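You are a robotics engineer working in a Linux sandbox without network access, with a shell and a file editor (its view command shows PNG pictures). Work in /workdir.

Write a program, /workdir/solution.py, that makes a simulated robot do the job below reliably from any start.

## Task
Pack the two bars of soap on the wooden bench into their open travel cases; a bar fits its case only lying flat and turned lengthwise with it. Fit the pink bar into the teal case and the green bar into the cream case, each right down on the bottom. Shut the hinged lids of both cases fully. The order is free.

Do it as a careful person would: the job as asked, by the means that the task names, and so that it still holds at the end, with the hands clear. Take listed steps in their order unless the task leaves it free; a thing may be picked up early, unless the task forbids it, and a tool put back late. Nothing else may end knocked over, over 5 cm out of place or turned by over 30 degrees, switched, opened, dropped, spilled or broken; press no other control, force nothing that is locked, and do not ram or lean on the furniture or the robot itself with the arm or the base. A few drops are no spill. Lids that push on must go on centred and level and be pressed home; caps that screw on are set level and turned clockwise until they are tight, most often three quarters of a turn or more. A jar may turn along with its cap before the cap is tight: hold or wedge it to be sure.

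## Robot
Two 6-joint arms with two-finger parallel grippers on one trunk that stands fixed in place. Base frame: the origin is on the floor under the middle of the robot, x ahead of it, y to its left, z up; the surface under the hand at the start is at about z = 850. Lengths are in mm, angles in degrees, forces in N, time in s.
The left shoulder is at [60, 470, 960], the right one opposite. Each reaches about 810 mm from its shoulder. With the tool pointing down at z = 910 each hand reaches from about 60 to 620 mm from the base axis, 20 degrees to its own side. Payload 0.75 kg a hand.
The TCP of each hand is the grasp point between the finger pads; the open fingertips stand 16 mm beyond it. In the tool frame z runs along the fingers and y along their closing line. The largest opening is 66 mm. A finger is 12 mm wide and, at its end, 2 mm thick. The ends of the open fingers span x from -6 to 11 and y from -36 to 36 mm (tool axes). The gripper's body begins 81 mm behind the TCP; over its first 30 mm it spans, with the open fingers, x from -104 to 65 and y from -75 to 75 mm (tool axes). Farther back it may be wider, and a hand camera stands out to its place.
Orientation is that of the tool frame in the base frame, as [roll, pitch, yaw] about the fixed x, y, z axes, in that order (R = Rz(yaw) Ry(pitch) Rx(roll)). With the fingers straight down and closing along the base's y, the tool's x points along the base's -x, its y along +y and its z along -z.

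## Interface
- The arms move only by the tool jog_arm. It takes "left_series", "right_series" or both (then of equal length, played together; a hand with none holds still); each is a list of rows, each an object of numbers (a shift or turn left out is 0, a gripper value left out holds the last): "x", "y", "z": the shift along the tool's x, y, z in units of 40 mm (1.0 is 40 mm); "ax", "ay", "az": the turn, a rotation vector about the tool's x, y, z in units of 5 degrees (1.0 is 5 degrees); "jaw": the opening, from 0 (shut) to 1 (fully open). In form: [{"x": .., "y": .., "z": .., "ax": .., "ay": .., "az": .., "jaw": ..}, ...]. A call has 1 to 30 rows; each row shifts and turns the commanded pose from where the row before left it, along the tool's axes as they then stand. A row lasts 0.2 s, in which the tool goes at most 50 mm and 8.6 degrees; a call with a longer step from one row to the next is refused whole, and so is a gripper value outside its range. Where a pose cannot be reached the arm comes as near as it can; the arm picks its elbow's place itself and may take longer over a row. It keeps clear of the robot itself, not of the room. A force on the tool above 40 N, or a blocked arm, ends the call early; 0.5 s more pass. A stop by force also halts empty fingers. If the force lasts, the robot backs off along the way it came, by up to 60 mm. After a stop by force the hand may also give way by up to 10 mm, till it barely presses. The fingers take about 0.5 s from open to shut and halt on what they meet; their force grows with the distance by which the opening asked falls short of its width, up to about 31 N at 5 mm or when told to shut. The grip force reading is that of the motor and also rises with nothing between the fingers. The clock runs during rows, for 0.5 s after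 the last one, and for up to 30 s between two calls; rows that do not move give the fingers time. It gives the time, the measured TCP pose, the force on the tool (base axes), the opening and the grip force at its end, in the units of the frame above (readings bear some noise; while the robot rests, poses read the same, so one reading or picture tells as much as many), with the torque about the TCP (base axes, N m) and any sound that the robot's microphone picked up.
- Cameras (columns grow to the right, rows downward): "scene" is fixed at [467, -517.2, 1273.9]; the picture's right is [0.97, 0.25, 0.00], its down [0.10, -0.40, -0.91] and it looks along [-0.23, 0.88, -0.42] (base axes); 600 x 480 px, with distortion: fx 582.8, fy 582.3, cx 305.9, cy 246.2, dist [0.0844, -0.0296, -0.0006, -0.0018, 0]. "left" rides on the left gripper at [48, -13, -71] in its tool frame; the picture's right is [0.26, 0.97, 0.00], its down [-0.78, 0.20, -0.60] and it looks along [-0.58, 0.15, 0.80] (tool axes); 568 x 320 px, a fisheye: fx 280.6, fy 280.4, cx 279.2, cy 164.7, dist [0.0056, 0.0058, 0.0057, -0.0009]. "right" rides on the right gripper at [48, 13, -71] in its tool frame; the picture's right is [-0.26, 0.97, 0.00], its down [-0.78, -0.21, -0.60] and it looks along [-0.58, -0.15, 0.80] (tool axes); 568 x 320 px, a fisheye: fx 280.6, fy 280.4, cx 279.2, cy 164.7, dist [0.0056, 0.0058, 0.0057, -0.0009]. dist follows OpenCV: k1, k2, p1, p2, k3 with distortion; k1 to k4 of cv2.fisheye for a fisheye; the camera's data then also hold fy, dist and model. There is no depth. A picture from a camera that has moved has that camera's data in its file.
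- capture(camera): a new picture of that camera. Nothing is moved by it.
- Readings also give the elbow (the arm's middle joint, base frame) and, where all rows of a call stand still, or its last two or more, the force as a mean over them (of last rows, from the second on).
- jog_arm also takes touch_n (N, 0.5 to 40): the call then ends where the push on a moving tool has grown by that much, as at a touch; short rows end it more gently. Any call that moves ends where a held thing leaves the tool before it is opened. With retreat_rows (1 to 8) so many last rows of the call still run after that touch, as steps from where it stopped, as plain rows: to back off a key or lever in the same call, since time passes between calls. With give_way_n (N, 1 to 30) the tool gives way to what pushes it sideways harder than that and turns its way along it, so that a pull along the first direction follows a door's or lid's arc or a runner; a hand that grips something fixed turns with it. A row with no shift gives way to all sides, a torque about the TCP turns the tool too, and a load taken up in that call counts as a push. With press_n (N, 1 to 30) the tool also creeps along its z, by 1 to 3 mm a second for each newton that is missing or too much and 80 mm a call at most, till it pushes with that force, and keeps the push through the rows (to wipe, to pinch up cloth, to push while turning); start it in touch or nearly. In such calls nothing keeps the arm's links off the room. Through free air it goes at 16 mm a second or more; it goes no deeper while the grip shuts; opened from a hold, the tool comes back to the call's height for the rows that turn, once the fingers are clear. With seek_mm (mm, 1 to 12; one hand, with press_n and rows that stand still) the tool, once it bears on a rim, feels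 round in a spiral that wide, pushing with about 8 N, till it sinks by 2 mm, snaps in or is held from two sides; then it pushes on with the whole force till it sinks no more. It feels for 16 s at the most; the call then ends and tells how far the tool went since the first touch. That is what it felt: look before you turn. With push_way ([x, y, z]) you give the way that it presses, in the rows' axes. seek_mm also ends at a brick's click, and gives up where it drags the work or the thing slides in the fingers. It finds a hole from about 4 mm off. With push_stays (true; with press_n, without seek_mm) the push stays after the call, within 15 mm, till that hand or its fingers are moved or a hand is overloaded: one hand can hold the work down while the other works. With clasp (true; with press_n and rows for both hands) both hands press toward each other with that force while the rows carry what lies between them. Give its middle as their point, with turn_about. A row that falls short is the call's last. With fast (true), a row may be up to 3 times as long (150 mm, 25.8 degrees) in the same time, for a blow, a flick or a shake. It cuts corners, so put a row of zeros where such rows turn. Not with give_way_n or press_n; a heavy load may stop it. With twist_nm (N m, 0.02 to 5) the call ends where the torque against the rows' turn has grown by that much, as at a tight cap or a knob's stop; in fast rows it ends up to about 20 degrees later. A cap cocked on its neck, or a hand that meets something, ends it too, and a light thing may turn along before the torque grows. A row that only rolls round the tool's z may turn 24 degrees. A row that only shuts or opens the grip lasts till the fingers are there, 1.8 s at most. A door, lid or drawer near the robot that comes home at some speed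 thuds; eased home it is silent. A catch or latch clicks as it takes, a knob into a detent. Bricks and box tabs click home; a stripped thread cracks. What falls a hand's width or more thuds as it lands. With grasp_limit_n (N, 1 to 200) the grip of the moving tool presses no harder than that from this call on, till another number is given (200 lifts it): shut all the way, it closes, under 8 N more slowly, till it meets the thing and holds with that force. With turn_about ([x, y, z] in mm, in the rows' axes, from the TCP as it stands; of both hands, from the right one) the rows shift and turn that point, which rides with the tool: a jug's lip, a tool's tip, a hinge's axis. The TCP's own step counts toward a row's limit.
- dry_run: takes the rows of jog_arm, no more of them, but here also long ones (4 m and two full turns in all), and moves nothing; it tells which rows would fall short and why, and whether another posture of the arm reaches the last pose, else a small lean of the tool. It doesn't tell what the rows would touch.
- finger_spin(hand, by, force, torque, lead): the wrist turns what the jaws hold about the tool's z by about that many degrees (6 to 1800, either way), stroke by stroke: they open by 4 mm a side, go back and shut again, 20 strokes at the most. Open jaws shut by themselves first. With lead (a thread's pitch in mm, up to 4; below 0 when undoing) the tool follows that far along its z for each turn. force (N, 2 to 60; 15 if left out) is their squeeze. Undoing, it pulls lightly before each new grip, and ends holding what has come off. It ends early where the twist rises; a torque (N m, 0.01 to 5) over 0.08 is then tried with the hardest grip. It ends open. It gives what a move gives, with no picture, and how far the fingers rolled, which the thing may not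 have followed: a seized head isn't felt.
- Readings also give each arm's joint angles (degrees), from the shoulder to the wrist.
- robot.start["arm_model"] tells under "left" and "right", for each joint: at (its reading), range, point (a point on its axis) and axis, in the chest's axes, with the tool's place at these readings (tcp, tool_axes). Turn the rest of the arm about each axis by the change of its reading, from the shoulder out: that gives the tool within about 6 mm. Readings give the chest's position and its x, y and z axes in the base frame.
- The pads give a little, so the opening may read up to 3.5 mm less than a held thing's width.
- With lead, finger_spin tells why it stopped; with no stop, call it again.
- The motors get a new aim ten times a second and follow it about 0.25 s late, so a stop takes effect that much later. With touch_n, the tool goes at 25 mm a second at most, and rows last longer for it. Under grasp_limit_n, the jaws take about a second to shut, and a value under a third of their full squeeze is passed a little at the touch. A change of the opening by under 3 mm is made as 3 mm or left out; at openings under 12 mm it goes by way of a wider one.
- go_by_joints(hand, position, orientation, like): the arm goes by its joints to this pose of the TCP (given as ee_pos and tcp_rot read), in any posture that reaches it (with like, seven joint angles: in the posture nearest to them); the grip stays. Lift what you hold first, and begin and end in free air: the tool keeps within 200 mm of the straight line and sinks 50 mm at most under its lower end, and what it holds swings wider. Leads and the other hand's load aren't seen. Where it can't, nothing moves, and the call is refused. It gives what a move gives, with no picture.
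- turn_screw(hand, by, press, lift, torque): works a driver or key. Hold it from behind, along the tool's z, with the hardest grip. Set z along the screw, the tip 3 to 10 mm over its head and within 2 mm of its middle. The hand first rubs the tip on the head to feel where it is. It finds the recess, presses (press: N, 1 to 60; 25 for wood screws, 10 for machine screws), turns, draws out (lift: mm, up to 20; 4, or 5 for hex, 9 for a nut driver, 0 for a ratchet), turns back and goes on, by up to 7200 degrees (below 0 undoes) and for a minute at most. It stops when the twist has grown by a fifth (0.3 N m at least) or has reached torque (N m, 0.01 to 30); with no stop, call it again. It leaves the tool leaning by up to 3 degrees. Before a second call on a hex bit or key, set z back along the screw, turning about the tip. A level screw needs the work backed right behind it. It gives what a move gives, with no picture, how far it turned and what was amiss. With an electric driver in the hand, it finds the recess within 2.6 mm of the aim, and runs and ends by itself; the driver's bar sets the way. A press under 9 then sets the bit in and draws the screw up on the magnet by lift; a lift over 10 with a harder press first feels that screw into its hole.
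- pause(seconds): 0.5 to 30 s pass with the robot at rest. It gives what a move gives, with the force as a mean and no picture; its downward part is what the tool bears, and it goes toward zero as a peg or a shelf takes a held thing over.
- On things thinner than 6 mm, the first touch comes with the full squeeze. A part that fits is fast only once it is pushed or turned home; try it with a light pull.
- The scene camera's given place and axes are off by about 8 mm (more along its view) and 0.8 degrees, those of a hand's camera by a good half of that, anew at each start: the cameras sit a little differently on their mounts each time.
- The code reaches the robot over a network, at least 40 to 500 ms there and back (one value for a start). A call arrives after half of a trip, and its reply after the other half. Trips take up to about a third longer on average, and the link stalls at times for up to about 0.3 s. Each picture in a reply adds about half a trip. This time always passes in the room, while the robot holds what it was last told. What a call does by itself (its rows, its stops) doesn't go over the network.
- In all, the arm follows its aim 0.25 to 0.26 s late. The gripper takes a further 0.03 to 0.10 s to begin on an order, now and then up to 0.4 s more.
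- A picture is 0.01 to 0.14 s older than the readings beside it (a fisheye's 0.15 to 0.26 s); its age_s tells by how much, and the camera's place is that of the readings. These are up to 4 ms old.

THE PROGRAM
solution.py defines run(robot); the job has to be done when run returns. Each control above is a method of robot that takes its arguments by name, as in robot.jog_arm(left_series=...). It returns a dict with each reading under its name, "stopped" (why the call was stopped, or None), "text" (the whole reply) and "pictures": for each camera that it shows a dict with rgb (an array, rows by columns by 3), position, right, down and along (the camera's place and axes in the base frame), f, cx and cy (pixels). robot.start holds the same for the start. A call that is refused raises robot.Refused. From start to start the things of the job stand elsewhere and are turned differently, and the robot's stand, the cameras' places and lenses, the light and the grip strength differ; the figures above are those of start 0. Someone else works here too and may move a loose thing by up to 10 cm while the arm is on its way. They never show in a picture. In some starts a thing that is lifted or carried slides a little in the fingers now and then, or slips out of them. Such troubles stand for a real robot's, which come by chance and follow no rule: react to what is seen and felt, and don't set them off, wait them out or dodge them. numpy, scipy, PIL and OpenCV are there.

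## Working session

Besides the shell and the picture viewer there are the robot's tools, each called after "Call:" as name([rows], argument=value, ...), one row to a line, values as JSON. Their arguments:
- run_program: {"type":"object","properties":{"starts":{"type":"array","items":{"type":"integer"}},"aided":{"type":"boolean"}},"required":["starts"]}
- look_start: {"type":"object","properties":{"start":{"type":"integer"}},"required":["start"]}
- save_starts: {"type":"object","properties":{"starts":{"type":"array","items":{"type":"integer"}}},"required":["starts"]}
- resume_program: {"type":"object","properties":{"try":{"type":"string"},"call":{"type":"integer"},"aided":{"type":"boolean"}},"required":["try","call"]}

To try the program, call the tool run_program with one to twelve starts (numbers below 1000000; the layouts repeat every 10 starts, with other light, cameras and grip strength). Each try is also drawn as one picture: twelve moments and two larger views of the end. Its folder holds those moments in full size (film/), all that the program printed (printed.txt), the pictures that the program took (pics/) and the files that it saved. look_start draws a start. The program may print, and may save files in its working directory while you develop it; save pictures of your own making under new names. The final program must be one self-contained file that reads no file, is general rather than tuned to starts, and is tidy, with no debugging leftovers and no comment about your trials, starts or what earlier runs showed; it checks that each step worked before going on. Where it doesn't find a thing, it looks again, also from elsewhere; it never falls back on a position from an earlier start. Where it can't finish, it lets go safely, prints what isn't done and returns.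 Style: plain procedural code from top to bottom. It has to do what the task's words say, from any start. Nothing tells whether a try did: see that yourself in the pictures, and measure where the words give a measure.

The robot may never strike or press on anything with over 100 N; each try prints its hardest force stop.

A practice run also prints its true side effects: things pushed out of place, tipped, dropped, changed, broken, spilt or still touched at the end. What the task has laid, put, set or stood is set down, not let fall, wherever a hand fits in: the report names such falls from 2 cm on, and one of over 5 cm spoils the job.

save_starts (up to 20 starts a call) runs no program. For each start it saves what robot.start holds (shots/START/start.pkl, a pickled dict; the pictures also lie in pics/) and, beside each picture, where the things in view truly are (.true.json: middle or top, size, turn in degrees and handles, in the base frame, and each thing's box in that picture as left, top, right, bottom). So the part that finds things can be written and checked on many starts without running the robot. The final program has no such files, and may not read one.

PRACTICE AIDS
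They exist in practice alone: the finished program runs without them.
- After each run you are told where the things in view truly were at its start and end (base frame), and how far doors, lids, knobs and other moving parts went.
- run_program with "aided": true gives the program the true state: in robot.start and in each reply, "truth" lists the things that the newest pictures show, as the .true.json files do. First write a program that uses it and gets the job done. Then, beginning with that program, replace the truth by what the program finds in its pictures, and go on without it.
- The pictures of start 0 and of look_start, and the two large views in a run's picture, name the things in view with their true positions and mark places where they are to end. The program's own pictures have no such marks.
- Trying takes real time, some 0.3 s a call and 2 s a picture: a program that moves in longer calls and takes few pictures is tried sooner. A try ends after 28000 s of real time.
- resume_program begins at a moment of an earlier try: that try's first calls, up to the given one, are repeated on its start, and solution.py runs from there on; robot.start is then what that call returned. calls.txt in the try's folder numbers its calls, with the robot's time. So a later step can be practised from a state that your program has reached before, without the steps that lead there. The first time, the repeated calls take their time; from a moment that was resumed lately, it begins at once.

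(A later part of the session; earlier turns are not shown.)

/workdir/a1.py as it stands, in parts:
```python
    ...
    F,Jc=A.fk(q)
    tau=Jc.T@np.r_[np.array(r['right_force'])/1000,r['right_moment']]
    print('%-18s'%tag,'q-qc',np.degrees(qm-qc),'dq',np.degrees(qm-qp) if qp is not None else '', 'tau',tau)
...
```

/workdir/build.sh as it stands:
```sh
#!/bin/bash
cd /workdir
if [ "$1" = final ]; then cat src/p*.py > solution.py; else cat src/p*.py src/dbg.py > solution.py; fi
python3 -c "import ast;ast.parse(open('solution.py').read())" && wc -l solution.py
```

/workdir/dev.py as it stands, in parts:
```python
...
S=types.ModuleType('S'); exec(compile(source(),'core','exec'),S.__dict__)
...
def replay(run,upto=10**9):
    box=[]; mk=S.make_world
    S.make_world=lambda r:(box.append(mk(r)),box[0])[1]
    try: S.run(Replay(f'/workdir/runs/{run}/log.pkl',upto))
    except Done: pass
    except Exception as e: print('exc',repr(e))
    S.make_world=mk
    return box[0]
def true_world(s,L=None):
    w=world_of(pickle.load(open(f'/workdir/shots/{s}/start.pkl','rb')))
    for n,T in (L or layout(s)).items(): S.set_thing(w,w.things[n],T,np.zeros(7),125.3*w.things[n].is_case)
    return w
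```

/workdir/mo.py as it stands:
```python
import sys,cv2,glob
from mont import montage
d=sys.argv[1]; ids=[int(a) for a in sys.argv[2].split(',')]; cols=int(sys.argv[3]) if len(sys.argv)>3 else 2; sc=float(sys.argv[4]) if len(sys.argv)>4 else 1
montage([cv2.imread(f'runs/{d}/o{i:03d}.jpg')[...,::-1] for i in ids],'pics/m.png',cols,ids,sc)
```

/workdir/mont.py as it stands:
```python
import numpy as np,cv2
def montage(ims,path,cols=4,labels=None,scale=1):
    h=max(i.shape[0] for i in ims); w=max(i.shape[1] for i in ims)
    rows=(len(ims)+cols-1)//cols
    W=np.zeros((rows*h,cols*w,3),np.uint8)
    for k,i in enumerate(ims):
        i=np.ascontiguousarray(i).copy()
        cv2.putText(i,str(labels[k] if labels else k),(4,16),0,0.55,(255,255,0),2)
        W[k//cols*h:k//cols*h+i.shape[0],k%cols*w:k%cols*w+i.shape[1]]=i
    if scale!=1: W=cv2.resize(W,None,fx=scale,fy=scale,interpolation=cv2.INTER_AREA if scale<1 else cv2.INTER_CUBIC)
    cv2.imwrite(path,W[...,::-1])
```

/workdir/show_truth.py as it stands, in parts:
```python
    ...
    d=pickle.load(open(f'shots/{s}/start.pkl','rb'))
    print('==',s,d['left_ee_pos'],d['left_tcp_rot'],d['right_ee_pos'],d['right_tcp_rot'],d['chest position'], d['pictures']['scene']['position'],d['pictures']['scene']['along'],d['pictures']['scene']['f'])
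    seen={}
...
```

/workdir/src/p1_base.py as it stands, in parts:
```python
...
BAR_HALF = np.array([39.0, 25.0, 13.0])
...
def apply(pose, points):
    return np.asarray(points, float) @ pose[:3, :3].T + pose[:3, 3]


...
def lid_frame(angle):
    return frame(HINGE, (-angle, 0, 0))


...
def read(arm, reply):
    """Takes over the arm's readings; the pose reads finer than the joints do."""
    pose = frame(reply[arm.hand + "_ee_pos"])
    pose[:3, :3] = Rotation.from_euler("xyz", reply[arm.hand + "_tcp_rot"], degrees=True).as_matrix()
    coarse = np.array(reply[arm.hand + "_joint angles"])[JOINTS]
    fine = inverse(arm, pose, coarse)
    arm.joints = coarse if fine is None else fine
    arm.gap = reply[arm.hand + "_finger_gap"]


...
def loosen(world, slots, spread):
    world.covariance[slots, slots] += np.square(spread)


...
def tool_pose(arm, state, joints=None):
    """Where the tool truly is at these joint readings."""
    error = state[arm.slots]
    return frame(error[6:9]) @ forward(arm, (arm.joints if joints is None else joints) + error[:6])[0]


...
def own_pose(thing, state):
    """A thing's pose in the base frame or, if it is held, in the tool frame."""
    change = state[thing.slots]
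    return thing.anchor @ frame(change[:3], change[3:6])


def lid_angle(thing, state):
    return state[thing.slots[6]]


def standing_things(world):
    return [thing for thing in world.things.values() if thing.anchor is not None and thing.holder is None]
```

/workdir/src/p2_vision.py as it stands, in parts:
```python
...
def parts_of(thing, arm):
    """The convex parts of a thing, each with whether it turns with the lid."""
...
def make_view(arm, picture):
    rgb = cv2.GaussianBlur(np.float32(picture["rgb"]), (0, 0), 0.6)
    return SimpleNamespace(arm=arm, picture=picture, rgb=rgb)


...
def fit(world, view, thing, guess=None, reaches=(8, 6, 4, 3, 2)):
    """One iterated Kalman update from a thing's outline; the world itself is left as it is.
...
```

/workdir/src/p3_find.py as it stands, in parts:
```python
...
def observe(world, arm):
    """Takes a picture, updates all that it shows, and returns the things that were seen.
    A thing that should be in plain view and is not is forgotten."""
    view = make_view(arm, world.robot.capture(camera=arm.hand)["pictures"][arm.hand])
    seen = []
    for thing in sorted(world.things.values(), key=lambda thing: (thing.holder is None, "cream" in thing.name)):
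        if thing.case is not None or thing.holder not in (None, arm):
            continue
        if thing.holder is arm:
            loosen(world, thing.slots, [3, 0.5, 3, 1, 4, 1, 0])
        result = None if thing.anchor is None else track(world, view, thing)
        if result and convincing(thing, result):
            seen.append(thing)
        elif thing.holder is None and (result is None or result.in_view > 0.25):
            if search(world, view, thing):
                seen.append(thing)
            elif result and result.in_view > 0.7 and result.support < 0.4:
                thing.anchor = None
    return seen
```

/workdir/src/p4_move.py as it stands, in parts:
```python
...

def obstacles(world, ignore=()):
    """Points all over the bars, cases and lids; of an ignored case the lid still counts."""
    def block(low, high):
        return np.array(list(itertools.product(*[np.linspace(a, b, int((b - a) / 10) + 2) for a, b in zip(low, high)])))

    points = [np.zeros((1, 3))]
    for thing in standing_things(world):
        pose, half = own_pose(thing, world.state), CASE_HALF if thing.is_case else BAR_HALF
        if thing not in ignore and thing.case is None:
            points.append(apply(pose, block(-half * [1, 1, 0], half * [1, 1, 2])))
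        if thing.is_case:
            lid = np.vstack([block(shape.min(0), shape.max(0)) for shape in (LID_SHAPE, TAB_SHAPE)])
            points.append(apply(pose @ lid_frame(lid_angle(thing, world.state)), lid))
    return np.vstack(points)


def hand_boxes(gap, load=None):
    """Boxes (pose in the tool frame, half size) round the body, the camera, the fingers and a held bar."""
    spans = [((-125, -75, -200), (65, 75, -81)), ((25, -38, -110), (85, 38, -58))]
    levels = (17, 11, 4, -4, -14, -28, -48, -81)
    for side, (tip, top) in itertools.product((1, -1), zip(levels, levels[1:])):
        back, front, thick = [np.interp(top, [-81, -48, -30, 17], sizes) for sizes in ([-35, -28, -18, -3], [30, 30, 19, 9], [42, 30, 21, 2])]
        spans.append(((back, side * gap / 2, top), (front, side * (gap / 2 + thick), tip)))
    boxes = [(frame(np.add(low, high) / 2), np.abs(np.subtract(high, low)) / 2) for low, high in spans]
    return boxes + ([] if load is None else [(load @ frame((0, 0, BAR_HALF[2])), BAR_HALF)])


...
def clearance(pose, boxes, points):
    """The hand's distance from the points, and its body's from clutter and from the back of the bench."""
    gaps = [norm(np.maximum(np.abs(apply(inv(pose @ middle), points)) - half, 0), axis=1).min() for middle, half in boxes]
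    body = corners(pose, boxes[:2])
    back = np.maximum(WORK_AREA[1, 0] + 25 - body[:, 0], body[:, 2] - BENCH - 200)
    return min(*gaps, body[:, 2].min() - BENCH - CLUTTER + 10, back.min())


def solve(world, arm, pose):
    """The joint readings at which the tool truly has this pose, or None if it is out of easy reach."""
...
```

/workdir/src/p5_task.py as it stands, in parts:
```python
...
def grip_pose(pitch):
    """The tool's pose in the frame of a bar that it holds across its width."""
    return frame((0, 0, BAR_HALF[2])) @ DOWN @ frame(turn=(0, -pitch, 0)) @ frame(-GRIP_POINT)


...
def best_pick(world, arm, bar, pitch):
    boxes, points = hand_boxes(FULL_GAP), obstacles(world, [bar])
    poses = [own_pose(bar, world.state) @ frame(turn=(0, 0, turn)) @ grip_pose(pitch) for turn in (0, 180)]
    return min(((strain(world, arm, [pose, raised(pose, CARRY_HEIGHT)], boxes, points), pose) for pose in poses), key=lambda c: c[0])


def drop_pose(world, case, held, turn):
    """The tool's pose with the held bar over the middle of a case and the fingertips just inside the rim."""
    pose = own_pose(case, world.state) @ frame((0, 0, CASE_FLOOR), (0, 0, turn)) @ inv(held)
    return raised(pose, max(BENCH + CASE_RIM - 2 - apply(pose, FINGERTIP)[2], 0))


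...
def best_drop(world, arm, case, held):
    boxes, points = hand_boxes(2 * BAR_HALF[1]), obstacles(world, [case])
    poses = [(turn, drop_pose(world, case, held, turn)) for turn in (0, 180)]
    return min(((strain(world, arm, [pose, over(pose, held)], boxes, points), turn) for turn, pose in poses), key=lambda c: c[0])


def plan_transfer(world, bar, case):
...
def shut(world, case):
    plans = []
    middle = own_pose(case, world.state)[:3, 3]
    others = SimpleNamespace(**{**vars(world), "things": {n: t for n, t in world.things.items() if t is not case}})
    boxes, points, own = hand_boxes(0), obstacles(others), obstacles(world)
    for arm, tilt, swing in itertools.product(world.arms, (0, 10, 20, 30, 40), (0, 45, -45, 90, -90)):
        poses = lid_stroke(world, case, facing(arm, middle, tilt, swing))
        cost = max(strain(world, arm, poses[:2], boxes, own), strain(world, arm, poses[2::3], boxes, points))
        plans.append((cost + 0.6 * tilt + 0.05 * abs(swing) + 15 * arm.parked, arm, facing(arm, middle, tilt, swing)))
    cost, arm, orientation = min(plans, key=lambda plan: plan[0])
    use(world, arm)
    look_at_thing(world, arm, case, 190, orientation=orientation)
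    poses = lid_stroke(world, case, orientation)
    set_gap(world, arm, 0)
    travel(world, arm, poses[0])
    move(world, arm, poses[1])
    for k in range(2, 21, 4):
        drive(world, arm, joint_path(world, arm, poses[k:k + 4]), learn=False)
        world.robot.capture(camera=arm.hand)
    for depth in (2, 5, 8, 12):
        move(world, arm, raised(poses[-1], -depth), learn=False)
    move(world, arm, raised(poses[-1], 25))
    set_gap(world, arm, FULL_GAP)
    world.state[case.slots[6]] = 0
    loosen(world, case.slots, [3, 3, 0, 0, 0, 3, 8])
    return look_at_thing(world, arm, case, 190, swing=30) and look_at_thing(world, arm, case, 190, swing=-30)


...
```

```bash
cd /workdir && python3 - <<'E'
s=open('src/p4_move.py').read()
a=s.index("def obstacles"); b=s.index("def hand_boxes")
s=s[:a]+'''def block(shape):
    """Points 10 mm apart or less that fill a shape's bounding box."""
    sides = [np.linspace(low, high, int((high - low) / 10) + 2) for low, high in zip(shape.min(0), shape.max(0))]
    return np.array(list(itertools.product(*sides)))


def obstacles(world, ignored=None):
    """Points all over the bars, cases and lids."""
    points = [np.zeros((1, 3))]
    for thing in standing_things(world):
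        if thing is not ignored and thing.case is None:
            pose = own_pose(thing, world.state)
            lid = pose @ lid_frame(lid_angle(thing, world.state))
            points += [apply(lid if hinged else pose, block(part)) for part, hinged in parts_of(thing, None)]
    return np.vstack(points)


'''+s[b:]
open('src/p4_move.py','w').write(s)
s=open('src/p5_task.py').read()
s=s.replace("obstacles(world, [bar])","obstacles(world, bar)")
s=s.replace('''    boxes, points = hand_boxes(2 * BAR_HALF[1]), obstacles(world, [case])
''','''    boxes, points = hand_boxes(2 * BAR_HALF[1]), obstacles(world, case)
''')
s=s.replace('''    others = SimpleNamespace(**{**vars(world), "things": {n: t for n, t in world.things.items() if t is not case}})
    boxes, points, own = hand_boxes(0), obstacles(others), obstacles(world)
''','''    boxes, points, own = hand_boxes(0), obstacles(world, case), obstacles(world)
''')
open('src/p5_task.py','w').write(s)
E
cat > /tmp/t.py <<'E'
import sys; sys.path.insert(0,'/workdir')
from dev import *
for s in range(10):
    w=true_world(s)
    for b,c in S.PAIRS:
        bar=w.things[b]; case=w.things[c]; t=time.time(); p=S.plan_transfer(w,bar,case)
        if p is None: print(s,b,None); continue
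        held=S.inv(S.grip_pose(p.pitch)); d=S.drop_pose(w,case,held,p.turn); k=S.best_pick(w,p.arm,bar,p.pitch)[1]
        print(s,b,p.arm.hand,'pitch',p.pitch,'cost %.1f'%p.cost,'own lid %.0f'%S.clearance(d,S.hand_boxes(50)[:2],S.obstacles(w)),np.round(S.solve(w,p.arm,k)),np.round(S.solve(w,p.arm,d)),'%.1fs'%(time.time()-t))
E
python3 /tmp/t.py
```

```text
0 pink bar left pitch 0 cost 0.9 own lid 36 [ 14.   4. 122.   0.  53.  69.] [ 30.  18.  98.  -0.  64. -57.] 0.2s
0 green bar right pitch 20 cost 13.5 own lid 29 [ 60.  24.  94. -15.  45.  40.] [ 60.  48.  48. -10.  66.  30.] 0.2s
1 pink bar left pitch 0 cost 0.0 own lid 36 [  3.  -8. 137.   0.  51.  40.] [ 29.  23.  90.  -0.  67. -42.] 0.2s
1 green bar right pitch 30 cost 30.5 own lid 26 [ 75.  25.  96. -35.  61. 104.] [ 54.  50.  48. -20.  59.  42.] 0.1s
2 pink bar left pitch 0 cost 0.0 own lid 36 [ 41.   2. 125.  -0.  53. -55.] [ 56.  30.  79.  -0.  71. -22.] 0.2s
2 green bar right pitch 0 cost 9.3 own lid 36 [ 53.  20.  99.  -0.  61. -57.] [46. 36. 68.  0. 76. 49.] 0.1s
3 pink bar left pitch 0 cost 5.2 own lid 36 [ 22.  14. 109.   0.  57.  46.] [41. 40. 61. -0. 79. -9.] 0.1s
3 green bar right pitch 10 cost 6.0 own lid 33 [ 46.   8. 118.   8.  46. -43.] [51. 47. 49. -1. 74.  8.] 0.1s
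4 pink bar left pitch 0 cost 0.0 own lid 36 [ 11.  -0. 128.  -0.  52. -30.] [ 38.  21.  93.  -0.  66. -20.] 0.2s
4 green bar right pitch 10 cost 8.9 own lid 33 [ 50.  17. 105.   8.  51. -41.] [58. 48. 47. -9. 80. 60.] 0.2s
5 pink bar left pitch 0 cost 8.4 own lid 36 [ 25.  12. 112.   0.  56.  51.] [  29.   42.   58.   -0.   80. -144.] 0.1s
5 green bar left pitch 25 cost 38.4 own lid 27 [ 57.  52.  45. -15.  62.  39.] [ 34.  52.  41.  25.  89. -96.] 0.1s
6 pink bar left pitch 15 cost 9.0 own lid 31 [ 29.  -1. 130.   7.  36. -22.] [ 43.  45.  53.  12.  72. -52.] 0.1s
6 green bar right pitch 0 cost 0.0 own lid 36 [ 47.  13. 110.  -0.  57.  -9.] [ 45.  38.  65.  -0.  77. -53.] 0.1s
7 pink bar left pitch 0 cost 2.4 own lid 33 [ 47.   8. 117.   0.  55.  33.] [53. 32. 75.  0. 73. 84.] 0.2s
7 green bar right pitch 0 cost 0.0 own lid 36 [ 39.   6. 121.   0.  54.   8.] [53. 26. 86.  0. 68. 32.] 0.1s
8 pink bar left pitch 25 cost 31.7 own lid 27 [ 59.   9. 121. -33.  47.  93.] [ 37.  31.  80.  27.  64. -86.] 0.2s
8 green bar right pitch 0 cost 13.3 own lid 36 [ 46.  12. 111.  -0.  57. -47.] [48. 50. 42.  0. 88. 81.] 0.2s
9 pink bar left pitch 5 cost 3.0 own lid 35 [ 49.   0. 128.  -4.  48.  44.] [53. 46. 50. -4. 81. 56.] 0.2s
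9 green bar right pitch 0 cost 0.0 own lid 36 [ 48.  -1. 130.  -0.  52. -54.] [ 49.  23.  91.  -0.  67. -50.] 0.2s
```

```bash
cd /workdir && ./build.sh
```

```text
1044 solution.py
```

Call:
run_program(starts=[2])

```text
start 2: the program ran to its end; ended at 207 s after 119 calls; force stops 0; side effects: soap case was pushed out of place; soap case was dropped, not set down; picture: runs/009_start2/film.png
truly, at the start (base frame, mm): soap bar middle [294.0, 272.0, 863.0], turned 84.0 degrees; soap case top [331.0, 71.0, 854.0], turned 102.0 degrees; soap case lid middle [278.0, 60.0, 905.0], turned to 125.3 degrees (shut 0.0, open 130.0); soap bar middle [312.0, -135.0, 863.0], turned 110.0 degrees; soap case top [415.0, -100.0, 854.0], turned -3.0 degrees; soap case lid middle [417.0, -46.0, 905.0], turned to 125.3 degrees (shut 0.0, open 130.0); soap case middle [331.0, 71.0, 865.0], turned 102.0 degrees; vitamin tablet middle [421.0, 130.0, 857.0], turned -90.0 degrees; vitamin tablet middle [421.0, 150.0, 857.0], turned -90.0 degrees; vitamin tablet middle [421.0, 110.0, 857.0], turned -90.0 degrees; tablet dish middle [432.0, 130.0, 857.0], turned -90.0 degrees; vitamin tablet middle [443.0, 130.0, 857.0], turned -90.0 degrees; vitamin tablet middle [443.0, 150.0, 857.0], turned -90.0 degrees; vitamin tablet middle [443.0, 110.0, 857.0], turned -90.0 degrees; soap case middle [415.0, -100.0, 865.0], turned -3.0 degrees; yellow wednesday lid middle [520.0, 130.0, 872.0], turned to -0.0 degrees (shut 0.0, open 115.0)
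truly, at the end (base frame, mm): soap bar middle [325.0, 262.0, 863.0], turned 85.0 degrees; soap case top [284.0, 495.0, 854.0], turned -178.0 degrees; soap case lid middle [285.0, 439.0, 903.0], turned to 129.6 degrees (shut 0.0, open 130.0); soap case top [416.0, -124.0, 854.0], turned 4.0 degrees; soap case lid middle [416.0, -124.0, 884.0], turned to -0.0 degrees (shut 0.0, open 130.0); soap case middle [284.0, 495.0, 865.0], turned -178.0 degrees; rinse cup middle [560.0, -460.0, 893.0], turned -90.0 degrees; nail brush middle [560.0, -350.0, 867.0], turned 5.0 degrees; sponge middle [560.0, -260.0, 866.0]; vitamin tablet middle [421.0, 150.0, 857.0], turned -90.0 degrees; yellow monday lid middle [520.0, 190.0, 872.0], turned to -0.0 degrees (shut 0.0, open 115.0); vitamin tablet middle [443.0, 150.0, 857.0], turned -90.0 degrees; vitamin tablet middle [421.0, 130.0, 857.0], turned -90.0 degrees; tablet dish middle [432.0, 130.0, 857.0], turned -90.0 degrees; vitamin tablet middle [443.0, 130.0, 857.0], turned -90.0 degrees; soap case middle [416.0, -124.0, 865.0], turned 4.0 degrees
truly, parts that move: soap case lid turns from 0 (shut) to 130 (open) degrees: 125.3 at the start, 125.3 to 125.3 on the way, 125.3 at the end; soap case lid turns from 0 (shut) to 130 (open) degrees: 125.3 at the start, 125.3 to 125.3 on the way, 125.3 at the end; yellow wednesday lid turns from 0 (shut) to 115 (open) degrees: -0 at the start, -0 to -0 on the way, -0 at the end; yellow sunday lid turns from 0 (shut) to 115 (open) degrees: -0 at the start, -0 to -0 on the way, -0 at the end; yellow saturday lid turns from 0 (shut) to 115 (open) degrees: -0 at the start, -0 to -0 on the way, -0 at the end; crusher lever turns from 0 (shut) to 85 (open) degrees: 85 at the start, 85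 to 85 on the way, 85 at the end; yellow friday lid turns from 0 (shut) to 115 (open) degrees: -0 at the start, -0 to -0 on the way, -0 at the end; yellow monday lid turns from 0 (shut) to 115 (open) degrees: -0 at the start, -0 to -0 on the way, -0 at the end
```

```bash
cd /workdir && tail -n +19 $(ls -d runs/0*_start2 | tail -1)/trace.txt | cut -c1-200
```

```text
 obs5 teal  0.98/0.99/2.2 | green 0.53/1.00/0.5 | cream 1.00/0.89/2.5  lid125.2 lid125.3
= survey None
plan_transfer pink bar teal case
= plan_transfer {'cost': '0.0', 'arm': 'left', 'pitch': '0', 'turn': '180'}
look_at_thing left teal case 200 orientation=[325.3  68.2 894.7]y101
 travel [291.1 107.9 981.6]y101 -> True miss [-0.5 -0.8 -2.1] F [ 2.  -4.7  7.2] #17
 obs6 teal  0.85/0.95/2.3 | green 1.00/1.00/1.2 | cream 1.00/0.79/2.0  lid125.1 lid125.6
= look_at_thing True
pick left pink bar 0
 look_at_thing left pink bar 190 orientation=[289.2 269.7 876.2]y83
  travel [284.3 311.5 960.7]y83 -> True miss [ 0.3  0.  -2.1] F [10.1 -8.   1.4] #19
  obs7 pink  1.00/1.00/0.6 | teal  0.73/0.95/1.6  lid125.0
 = look_at_thing True
 move [289.3 269.  921.2]y83 -> True miss [-1.   1.4 -1.9] F [2.1 0.7 3.3] #22
 travel [289.3 269.  921.2]y83 -> True miss [-1.   1.4 -1.9] F [2.1 0.7 3.3] #22
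 obs8 pink  0.94/1.00/1.8 | teal  0.45/0.98/0.7  lid125.0
 travel [288.6 269.  904.2]y83 -> True miss [-1.7 -0.8  0.6] F [ 2.3 -1.9  6.9] #24
 obs9 pink  0.90/1.00/1.4 | teal  0.35/0.91/0.7  lid124.9
 move [288.4 268.9 898.2]y83 -> True miss [-0.7  0.4 -0.8] F [ 1.  -2.2  6.6] #26
 move [288.4 268.9 876.2]y83 -> True miss [ 0.5  0.9 -0.5] F [ 9.2 -8.7 -2.4] #28
 set_gap left 0 -> True gap 49.1
 obs10 pink  0.83/0.99/0.7 | teal  0.18/0.87/0.3 held [-0.8  0.1 -1. ] [ 0.2 -0.4 -0.1] gap 49.1 lid124.9
 move [288.4 268.9 921.2]y83 -> True miss [ 2.3 -1.1  0.3] F [ 2.1  0.2 -9.1] #31
 obs11 pink  0.82/1.00/0.6 | teal  0.51/1.00/0.5 held [-0.8  0.  -1.1] [ 0.4 -0.4  0.1] gap 49.1 lid125.0
= pick True
place left pink bar teal case
 STOPPED #33 stopped in row 7 (left hand): the held thing left the tool; the commanded pose is now the measured one
 travel [393.6  81.1 920.1]y101 -> False miss [-34.2 164.3   0.3] F [ 0.4 -0.2 -0.3] #33
 obs12 pink  0.56/0.00/0.0! held [-0.8  0.  -1.1] [ 0.4 -0.4  0.1] gap 0.0 
 anchor_aim left -> None gap 0.0
 move [354.4  73.4 920.1]y101 -> True miss [-0.9 -0.9  1.3] F [ 1.5 -1.9 -5.6] #38
 travel [354.4  73.4 920.1]y101 -> True miss [-0.9 -0.9  1.3] F [ 1.5 -1.9 -5.6] #38
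 obs13 pink  0.56/0.00/0.0! | teal  0.33/0.90/1.1 held [-0.8  0.  -1.1] [ 0.4 -0.4  0.1] gap 0.0 lid125.0
 travel [325.1  67.4 920.1]y101 -> True miss [ 1.7 -0.5  1.7] F [ 13.1 -18.1   0.6] #40
 obs14 pink  0.46/0.20/2.9! | teal  0.46/0.77/1.5 held [-0.8  0.  -1.1] [ 0.4 -0.4  0.1] gap 0.0 lid124.8
 move [325.   67.4 910.7]y101 -> True miss [-0.1  0.   0.7] F [-0.2  0.6  3.7] #42
 obs15 pink  0.50/0.17/1.7! | teal  0.45/0.81/0.9 held [-0.8  0.  -1.1] [ 0.4 -0.4  0.1] gap 0.0 lid124.8
 move [324.9  67.5 894.7]y101 -> True miss [-0.  -0.2  0.7] F [ 2.4 -3.7  6.1] #44
 obs16 pink  0.47/0.20/0.9! | teal  0.35/0.90/1.6 held [-0.8 -0.  -1.1] [ 0.5 -0.4  0.1] gap 0.0 lid124.8
 set_gap left 54 -> True gap 52.3
 obs17 teal  0.26/0.95/2.1 | green 0.35/0.65/0.4! | SEARCH green no | cream 0.34/0.75/2.9  lid124.8 lid125.8
 move [324.9  67.5 920.1]y101 -> True miss [-0.9  0.9 -2.1] F [-0.4  0.6 -9.5] #48
 set_gap left 66.0 -> True gap 53.4
 look_at_thing left teal case 200
  travel [277.8  97.6 981.6]y122 -> True miss [0.4 0.4 0.3] F [ 10.5 -14.7  -0.6] #50
  obs18 teal  0.73/0.08/3.7! | SEARCH teal  no | cream 1.00/0.68/2.0  lid125.6
 = look_at_thing False
= place False
plan_transfer green bar cream case
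= plan_transfer {'cost': '8.6', 'arm': 'right', 'pitch': '0', 'turn': '0'}
travel [ 293.5  449.7 1096.7]y175 -> True miss [ 0.9 -1.1  0.2] F [  2.1  -2.6 -10.3] #52
look_at_thing right cream case 200 orientation=[ 410.2 -103.   894.7]y177
 move [366.3 -74.3 981.6]y177 -> True miss [-0.3 -0.8 -3.7] F [16.1 19.8  2.5] #54
 travel [366.3 -74.3 981.6]y177 -> True miss [-0.3 -0.8 -3.7] F [16.1 19.8  2.5] #54
 obs19 SEARCH teal  no | green 0.55/1.00/0.6 | cream 0.82/1.00/2.4  lid125.4
= look_at_thing True
pick right green bar 0
 look_at_thing right green bar 190 orientation=[ 302.4 -132.6  876.2]y-71
  travel [ 306.6 -174.5  960.7]y-71 -> True miss [1.6 0.3 0.6] F [ 9.  13.3  1.7] #56
  obs20 SEARCH teal  no | green 1.00/1.00/0.7 | cream 0.47/0.91/1.7  lid125.4
 = look_at_thing True
 travel [ 302.7 -132.2  921.2]y-71 -> True miss [-0.9 -0.8  0.1] F [ -6.9 -11.6   0.9] #58
 obs21 SEARCH teal  no | green 0.91/1.00/0.8 | cream 0.42/0.87/1.0  lid125.3
 travel [ 302.8 -132.1  904.2]y-71 -> True miss [-1.5 -1.7 -0.4] F [2.4 1.6 6.2] #60
 obs22 SEARCH teal  no | green 0.95/1.00/1.2 | cream 0.33/0.84/1.3  lid125.3
 move [ 302.9 -132.1  898.2]y-71 -> True miss [-0.1  0.9 -1. ] F [ 0.3 -0.6  5. ] #62
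 move [ 302.9 -132.1  876.2]y-71 -> True miss [-0.3  1.2  0.8] F [0.6 1.8 5.6] #63
 set_gap right 0 -> True gap 49.1
 obs23 green 0.77/1.00/0.6 | SEARCH teal  no | cream 0.20/0.76/1.4 held [ 0.8 -0.1  0.2] [-0.   0.4 -0.1] gap 49.1 lid125.3
 move [ 302.9 -132.1  921.2]y-71 -> True miss [ 1.6  1.2 -1. ] F [ 0.3  0.4 -9.8] #66
 obs24 green 0.78/1.00/1.4 | SEARCH teal  no | cream 0.44/0.93/1.0 held [ 0.5 -0.2  4.1] [-0.  -0.3 -0.2] gap 49.1 lid125.3
= pick True
place right green bar cream case
 travel [ 407.6 -171.3  925.3]y177 -> True miss [-0.2 -0.9  0.6] F [-13.  -11.3  -3.6] #68
 obs25 green 0.77/0.99/0.4 | SEARCH teal  no | cream 0.26/0.74/1.3 held [ 0.7 -0.2  3.8] [ 0.2  0.  -0.4] gap 49.1 lid125.3
 travel [ 410.5 -131.1  925. ]y177 -> True miss [-0.1 -0.1 -0.9] F [-12.1 -13.9  -4.5] #70
 obs26 green 0.78/0.92/0.4 | SEARCH teal  no | cream 0.21/0.63/0.8 held [ 0.7 -0.3  3.9] [-0.1 -0.2 -0.2] gap 49.1 lid125.3
 travel [ 412.3 -100.9  925.1]y177 -> True miss [-0.9 -0.4  0.3] F [-12.7 -16.5  -4.8] #72
 obs27 green 0.77/0.84/0.3 | SEARCH teal  no | cream 0.33/0.68/2.3 held [ 0.7 -0.3  3.8] [-0.3 -0.2 -0.3] gap 49.1 lid125.2
 move [ 411.7 -101.4  910.7]y177 -> True miss [ 0.2  0.  -1.2] F [2.3 2.4 4.6] #77
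 obs28 green 0.78/0.97/0.3 | SEARCH teal  no | cream 0.23/0.85/1.1 held [ 0.7 -0.2  3.8] [-0.2  0.  -0.4] gap 49.1 lid125.2
 move [ 411.7 -101.4  894.7]y177 -> True miss [-0.7 -0.5 -0.8] F [16.9 17.3 -2.7] #82
 obs29 green 0.78/0.90/0.4 | SEARCH teal  no | cream 0.25/0.87/9.5! | SEARCH cream no held [ 0.7 -0.2  3.6] [-0.1 -0.  -0.3] gap 49.1 
 set_gap right 54 -> True gap 49.9
 obs30 SEARCH teal  no | cream 0.26/0.22/8.8! | SEARCH cream no  
 move [ 411.7 -101.4  925. ]y177 -> True miss [ 0.2 -0.2 -2. ] F [ 0.6  0.5 -9.5] #86
 set_gap right 66.0 -> True gap 65.9
 look_at_thing right cream case 200
  travel [ 372.  -110.1  981.6]y-132 -> True miss [-0.3  0.2  2.8] F [13.  12.5  0.6] #88
  obs31 SEARCH teal  no | cream 0.93/0.92/9.1! | SEARCH cream [ 405.3 -120.   850. ]y3  lid129.3
 = look_at_thing True
= place True
shut cream case
 travel [ 293.5 -449.7 1096.7]y-175 -> True miss [ 1.1 -1.3  1.9] F [ 4.5  1.9 -1.9] #90
 look_at_thing left cream case 190 orientation=[0. 0. 0.]y173
  travel [376.7 -77.9 972.7]y121 -> False miss [-84.1 524.1 124.4] F [ 2.  -0.5 -0.5] #90
  SOUND #91 thud
  travel [349.  -31.6 925.8]y121 -> True miss [-1.3  0.5 -0.8] F [-8.7 14.2  0.7] #91
  obs32 SEARCH teal  no | cream 0.89/0.60/2.5! | SEARCH cream no  
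 = look_at_thing False
 set_gap left 0 -> True gap 0.0
 travel [397.4 -13.1 966.6]y173 -> True miss [ 0.9  0.7 -0.1] F [-9.5 11.2 -0.2] #94
 move [397.4 -13.1 921.6]y173 -> True miss [-0.3 -0.5  0.2] F [-10.6  13.7  -1.8] #96
 SOUND #105 click
 move [ 404.2 -134.1  901.4]y173 -> False miss [ 0.4 -2.4  4.4] F [  7.7 -11.4   9.3] #107
 move [ 404.2 -134.1  898.4]y173 -> False miss [ 1.2 -3.4  7.1] F [ 10.8 -20.6  12.3] #108
 move [ 404.2 -134.1  895.4]y173 -> False miss [ 1.4 -3.6 10.2] F [  4.7 -10.6  11. ] #109
 move [ 404.2 -134.1  891.4]y173 -> False miss [ 2.  -4.2 14.3] F [-6.9 11.2  6.7] #110
 move [ 404.2 -134.1  928.4]y173 -> True miss [-0.7 -1.   1.1] F [ 17.8 -31.6   0.1] #113
 set_gap left 66.0 -> True gap 65.9
 look_at_thing left cream case 190 swing=30
  travel [ 367.9 -110.   972.7]y150 -> False miss [ 40.5 -35.5 -40.5] F [ 1.  -2.2 -5.8] #114
  travel [359.5 -95.7 966.5]y151 -> False miss [ 47.4 -47.2 -34. ] F [ 1.  -2.2 -5.8] #114
  travel [351.8 -82.6 957.4]y152 -> True miss [0.2 0.5 1.3] F [ 2.3 -1.9 -6.2] #115
  obs33 SEARCH teal  no | cream 1.00/1.00/1.8  lid-0.7
 = look_at_thing True
 look_at_thing left cream case 190 swing=-30
  travel [398.4 -86.1 972.7]y90 -> False miss [-46.2  -2.5 -14.4] F [0] #116
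  travel [390.1 -72.  964.7]y90 -> False miss [-39.3 -14.1  -6.2] F [0] #116
  travel [382.6 -59.2 954.1]y89 -> True miss [ 0.1 -0.4  0.8] F [ 12.6 -20.3   1.1] #117
  obs34 SEARCH teal  no | cream 1.00/0.98/0.4  lid-0.8
 = look_at_thing True
= shut True
travel [ 293.5  449.7 1096.7]y175 -> True miss [ 0.4 -0.1 -3.2] F [ 2.6 -1.5 -7.2] #119
END pink bar [324.2  70.1 854. ]y101 0.0
END green bar [ 407.5 -101.5  854. ]y-3 0.0
END cream case [ 408.7 -123.5  850. ]y4 -0.8
END left [ 1.2  0.1  0.7 -3.1 -0.1  2.7 -0.7 -0.3  2.9 -1.8  0.8 -1.1 -0.   0.7 -0. ]
END right [-0.6 -0.5  0.2  1.1  2.9 -5.2  0.9  0.2 -1.9  3.1 -2.7  4.2  0.  -0.  -0.2]
cpu 11 calls 119 clock 207.2
```

```bash
cd /workdir && python3 mo.py 009_start2 23,24,25,27,28,29,30,31 2 0.9; sed -n '74,92p' runs/009_start2/calls.txt | cut -c1-220
```

```text
74 124.7 s jog_arm
75 126.0 s jog_arm
76 127.4 s jog_arm
77 128.7 s jog_arm
78 129.0 s capture
79 131.3 s jog_arm
80 132.6 s jog_arm
81 134.2 s jog_arm
82 135.5 s jog_arm
83 135.7 s capture
84 142.3 s jog_arm
85 142.6 s capture
86 145.5 s jog_arm
87 149.1 s jog_arm
88 152.0 s jog_arm
89 152.3 s capture
90 158.1 s jog_arm
91 163.7 s jog_arm
92 164.0 s capture
```

View /workdir/pics/m.png

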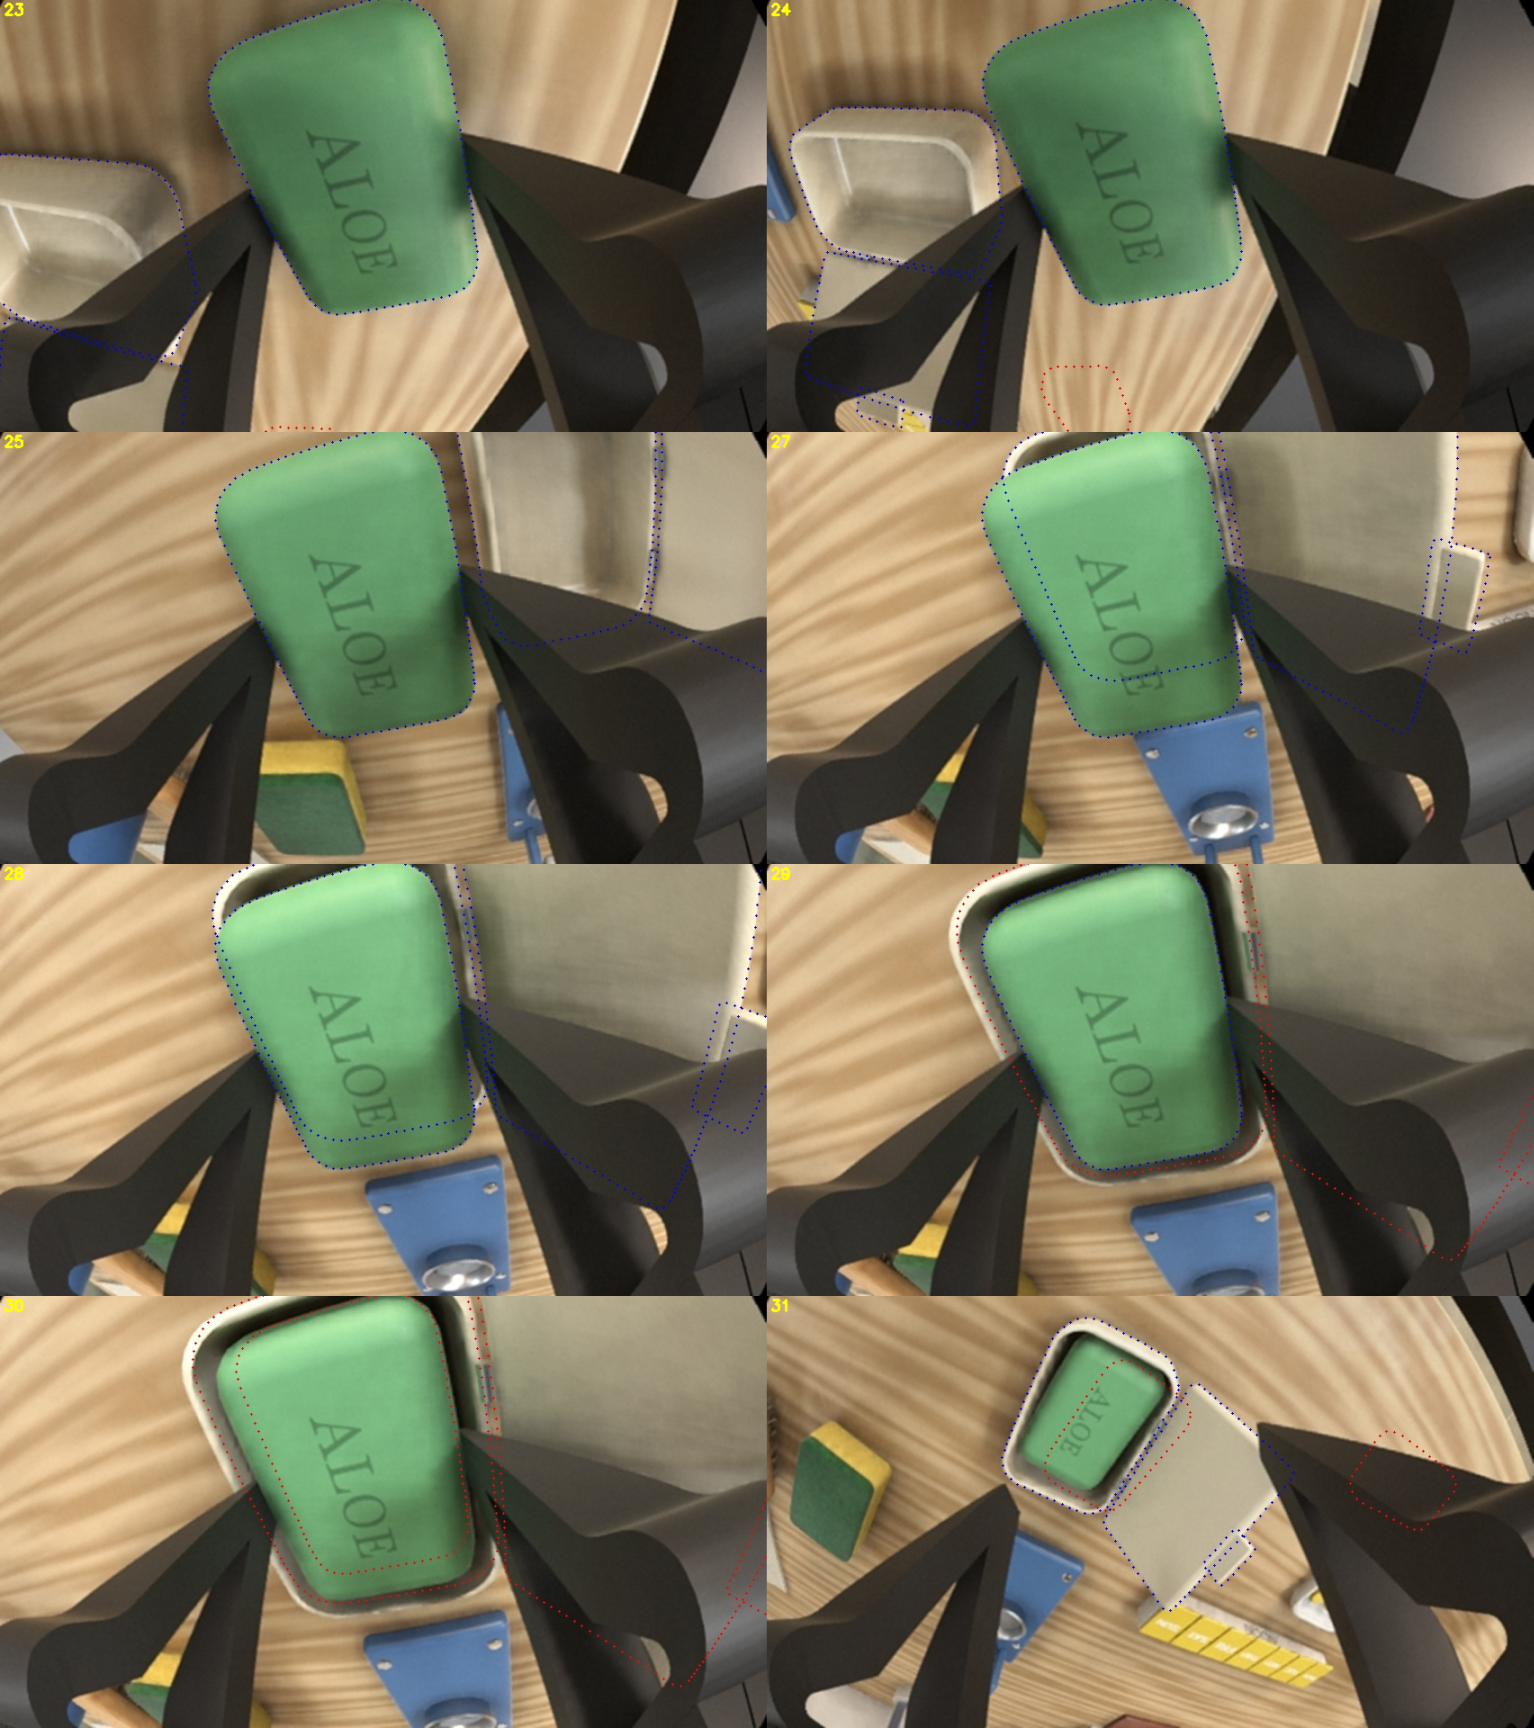

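```bash
cd /workdir && cat > /tmp/t.py <<'E'
import sys; sys.path.insert(0,'/workdir')
from dev import *
for upto,name,ai in ((45,'teal case',0),(47,'teal case',0),(78,'cream case',1),(83,'cream case',1),(85,'cream case',1)):
    w=replay('009_start2',upto); arm=w.arms[ai]; t=w.things[name]
    log=pickle.load(open('runs/009_start2/log.pkl','rb')); assert log[upto][0]=='capture'
    v=S.make_view(arm,log[upto][2]['pictures'][arm.hand])
    w.covariance[:]=0; S.loosen(w,t.slots,[4,4,4,3,3,3,4]); 
    if arm.load is None and name=='cream case':
        pass
    r=S.fit(w,v,t,reaches=(12,10,8,6,4,3,2,2)); 
    tip=S.apply(S.inv(S.own_pose(t,r.state))@S.tool_pose(arm,r.state),S.FINGERTIP)
    print(upto,name,'sup %.2f'%r.support,'change',(r.state-w.state)[t.slots],'sd',np.sqrt(np.diag(r.covariance)[t.slots]),'tip in case',tip, 'read',log[upto-1][2][arm.hand+'_ee_pos'],log[upto-1][2][arm.hand+'_finger_gap'],log[upto-1][2][arm.hand+'_finger_force'])
for k in range(79,88):
    if log[k][0]=='jog_arm': r=log[k][2]; print(k,len(log[k][1]['right_series']),r['right_ee_pos'],r['right_tcp_rot'],r['right_force'],r['right_finger_gap'],r['right_finger_force'])
print(log[84][2]['text']); print(log[105][2]['text'][:300])
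print([t for t in json.load(open('shots/2/pics/000_right.true.json'))['things'] if t['name']=='soap case'])
E
python3 /tmp/t.py
```

```text
45 teal case sup 0.91 change [ 0.27 -0.68 -0.83 -2.08 -0.2  -0.03 -3.16] sd [0.32 0.26 0.23 0.51 0.48 0.21 1.06] tip in case [ 0.19 -0.41 29.68] read [328.5, 66.2, 896.3] 0.0 23.2
47 teal case sup 0.95 change [ 0.04  0.44  0.11  0.51  0.11 -0.06  1.27] sd [0.22 0.23 0.26 0.38 0.25 0.2  3.6 ] tip in case [ 0.15  0.22 27.05] read [328.1, 65.8, 894.8] 52.3 0.0
78 cream case sup 0.84 change [ 0.05  0.08  0.08 -0.17 -0.12  0.03 -0.75] sd [0.35 0.48 0.47 0.6  0.61 0.38 1.11] tip in case [ 1.06 -0.08 42.72] read [417.0, -92.9, 908.3] 49.1 31.0
83 cream case sup 0.92 change [ 0.42 -0.61  3.7  -0.07 -0.29  0.22  2.18] sd [0.21 0.23 0.25 0.38 0.21 0.22 3.65] tip in case [-0.46  0.11 23.53] read [416.0, -93.3, 892.7] 49.1 31.1
85 cream case sup 0.61 change [-2.61 -2.28  1.96 -2.14  6.04 -3.15  0.27] sd [0.22 0.27 0.26 0.55 0.22 0.23 3.69] tip in case [-1.19  1.36 27.15] read [415.9, -93.2, 894.5] 49.9 0.0
79 6 [417.4, -92.6, 894.2] [178.9, 2.2, 172.6] [2.0, 1.5, 3.6] 49.1 31.2
80 3 [415.6, -92.8, 889.1] [178.7, 2.1, 173.0] [15.2, 16.5, -0.4] 49.1 31.0
81 4 [416.9, -91.8, 893.7] [178.5, 2.2, 173.0] [-1.3, -0.5, -9.4] 49.1 31.0
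82 3 [416.0, -93.3, 892.7] [178.7, 2.2, 173.1] [16.9, 17.3, -2.7] 49.1 31.1
84 3 [415.9, -93.2, 894.5] [178.7, 2.4, 173.1] [5.7, 6.3, -6.0] 49.9 0.0
86 7 [417.0, -92.9, 921.9] [178.8, 2.6, 172.6] [0.6, 0.5, -9.5] 49.9 0.1
87 3 [417.9, -93.0, 926.5] [178.4, 2.9, 172.5] [5.0, 5.8, -4.2] 65.9 0.1
clock: 142.3
left_ee_pos: [296.0, 445.5, 1103.3]
left_tcp_rot: [-177.4, 1.8, 173.1]
left_force: [1.3, -0.5, -0.4]
left_mean force: [1.8, -0.5, -0.18]
left_moment: [0.04, -0.01, 0.0]
left_finger_gap: 54.2
left_finger_force: 0.0
left_joint angles: [3.6, -23.6, 0.0, 105.1, 2.7, 96.8, -3.0]
left_elbow: [-4.9, 474.0, 1258.9]
right_ee_pos: [415.9, -93.2, 894.5]
right_tcp_rot: [178.7, 2.4, 173.1]
right_force: [5.7, 6.3, -6.0]
right_mean force: [6.85, 6.78, -5.59]
right_moment: [0.17, -0.02, 0.05]
right_finger_gap: 49.9
right_finger_force: 0.0
right_joint angles: [47.1, 34.8, 0.0, 70.4, -1.2, 72.4, 54.2]
right_elbow: [209.9, -309.0, 1172.1]
right joints allow a turn about the tool's z of: [120.0, -230.0]
chest position: [0.1, 0.0, 959.9]
chest axes: [[1.0, 0.0, 0.0], [0.0, 1.0, 0.0], [0.0, 0.0, 1.0]]
clock: 182.7
left_ee_pos: [412.8, -132.9, 908.6]
left_tcp_rot: [-147.8, 26.6, 173.0]
left_force: [-13.0, 24.7, 0.7]
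left_moment: [0.23, 0.21, -0.01]
left_finger_gap: 0.0
left_finger_force: 21.2
left_joint angles: [59.2, 51.1, 0.0, 47.0, 2.4, 41.1, 43.1]
left_elbow: [199.0, 237.0, 1101.9]
right_ee_po
[{'name': 'soap case', 'top': [331.0, 71.0, 854.0], 'size': [88.0, 58.0], 'yaw': 102.0}, {'name': 'soap case', 'top': [415.0, -100.0, 854.0], 'size': [88.0, 58.0], 'yaw': -3.0}, {'name': 'soap case', 'centre': [331.0, 71.0, 865.0], 'size': [94.0, 64.0, 30.0], 'yaw': 102.0, 'tilt': 0, 'foot_top_z': [850.0, 880.0], 'box': [459, -5, 562, 105]}, {'name': 'soap case', 'centre': [415.0, -100.0, 865.0], 'size': [94.0, 64.0, 30.0], 'yaw': -3.0, 'tilt': 0, 'foot_top_z': [850.0, 880.0], 'box': [336, 88, 399, 182]}]
```

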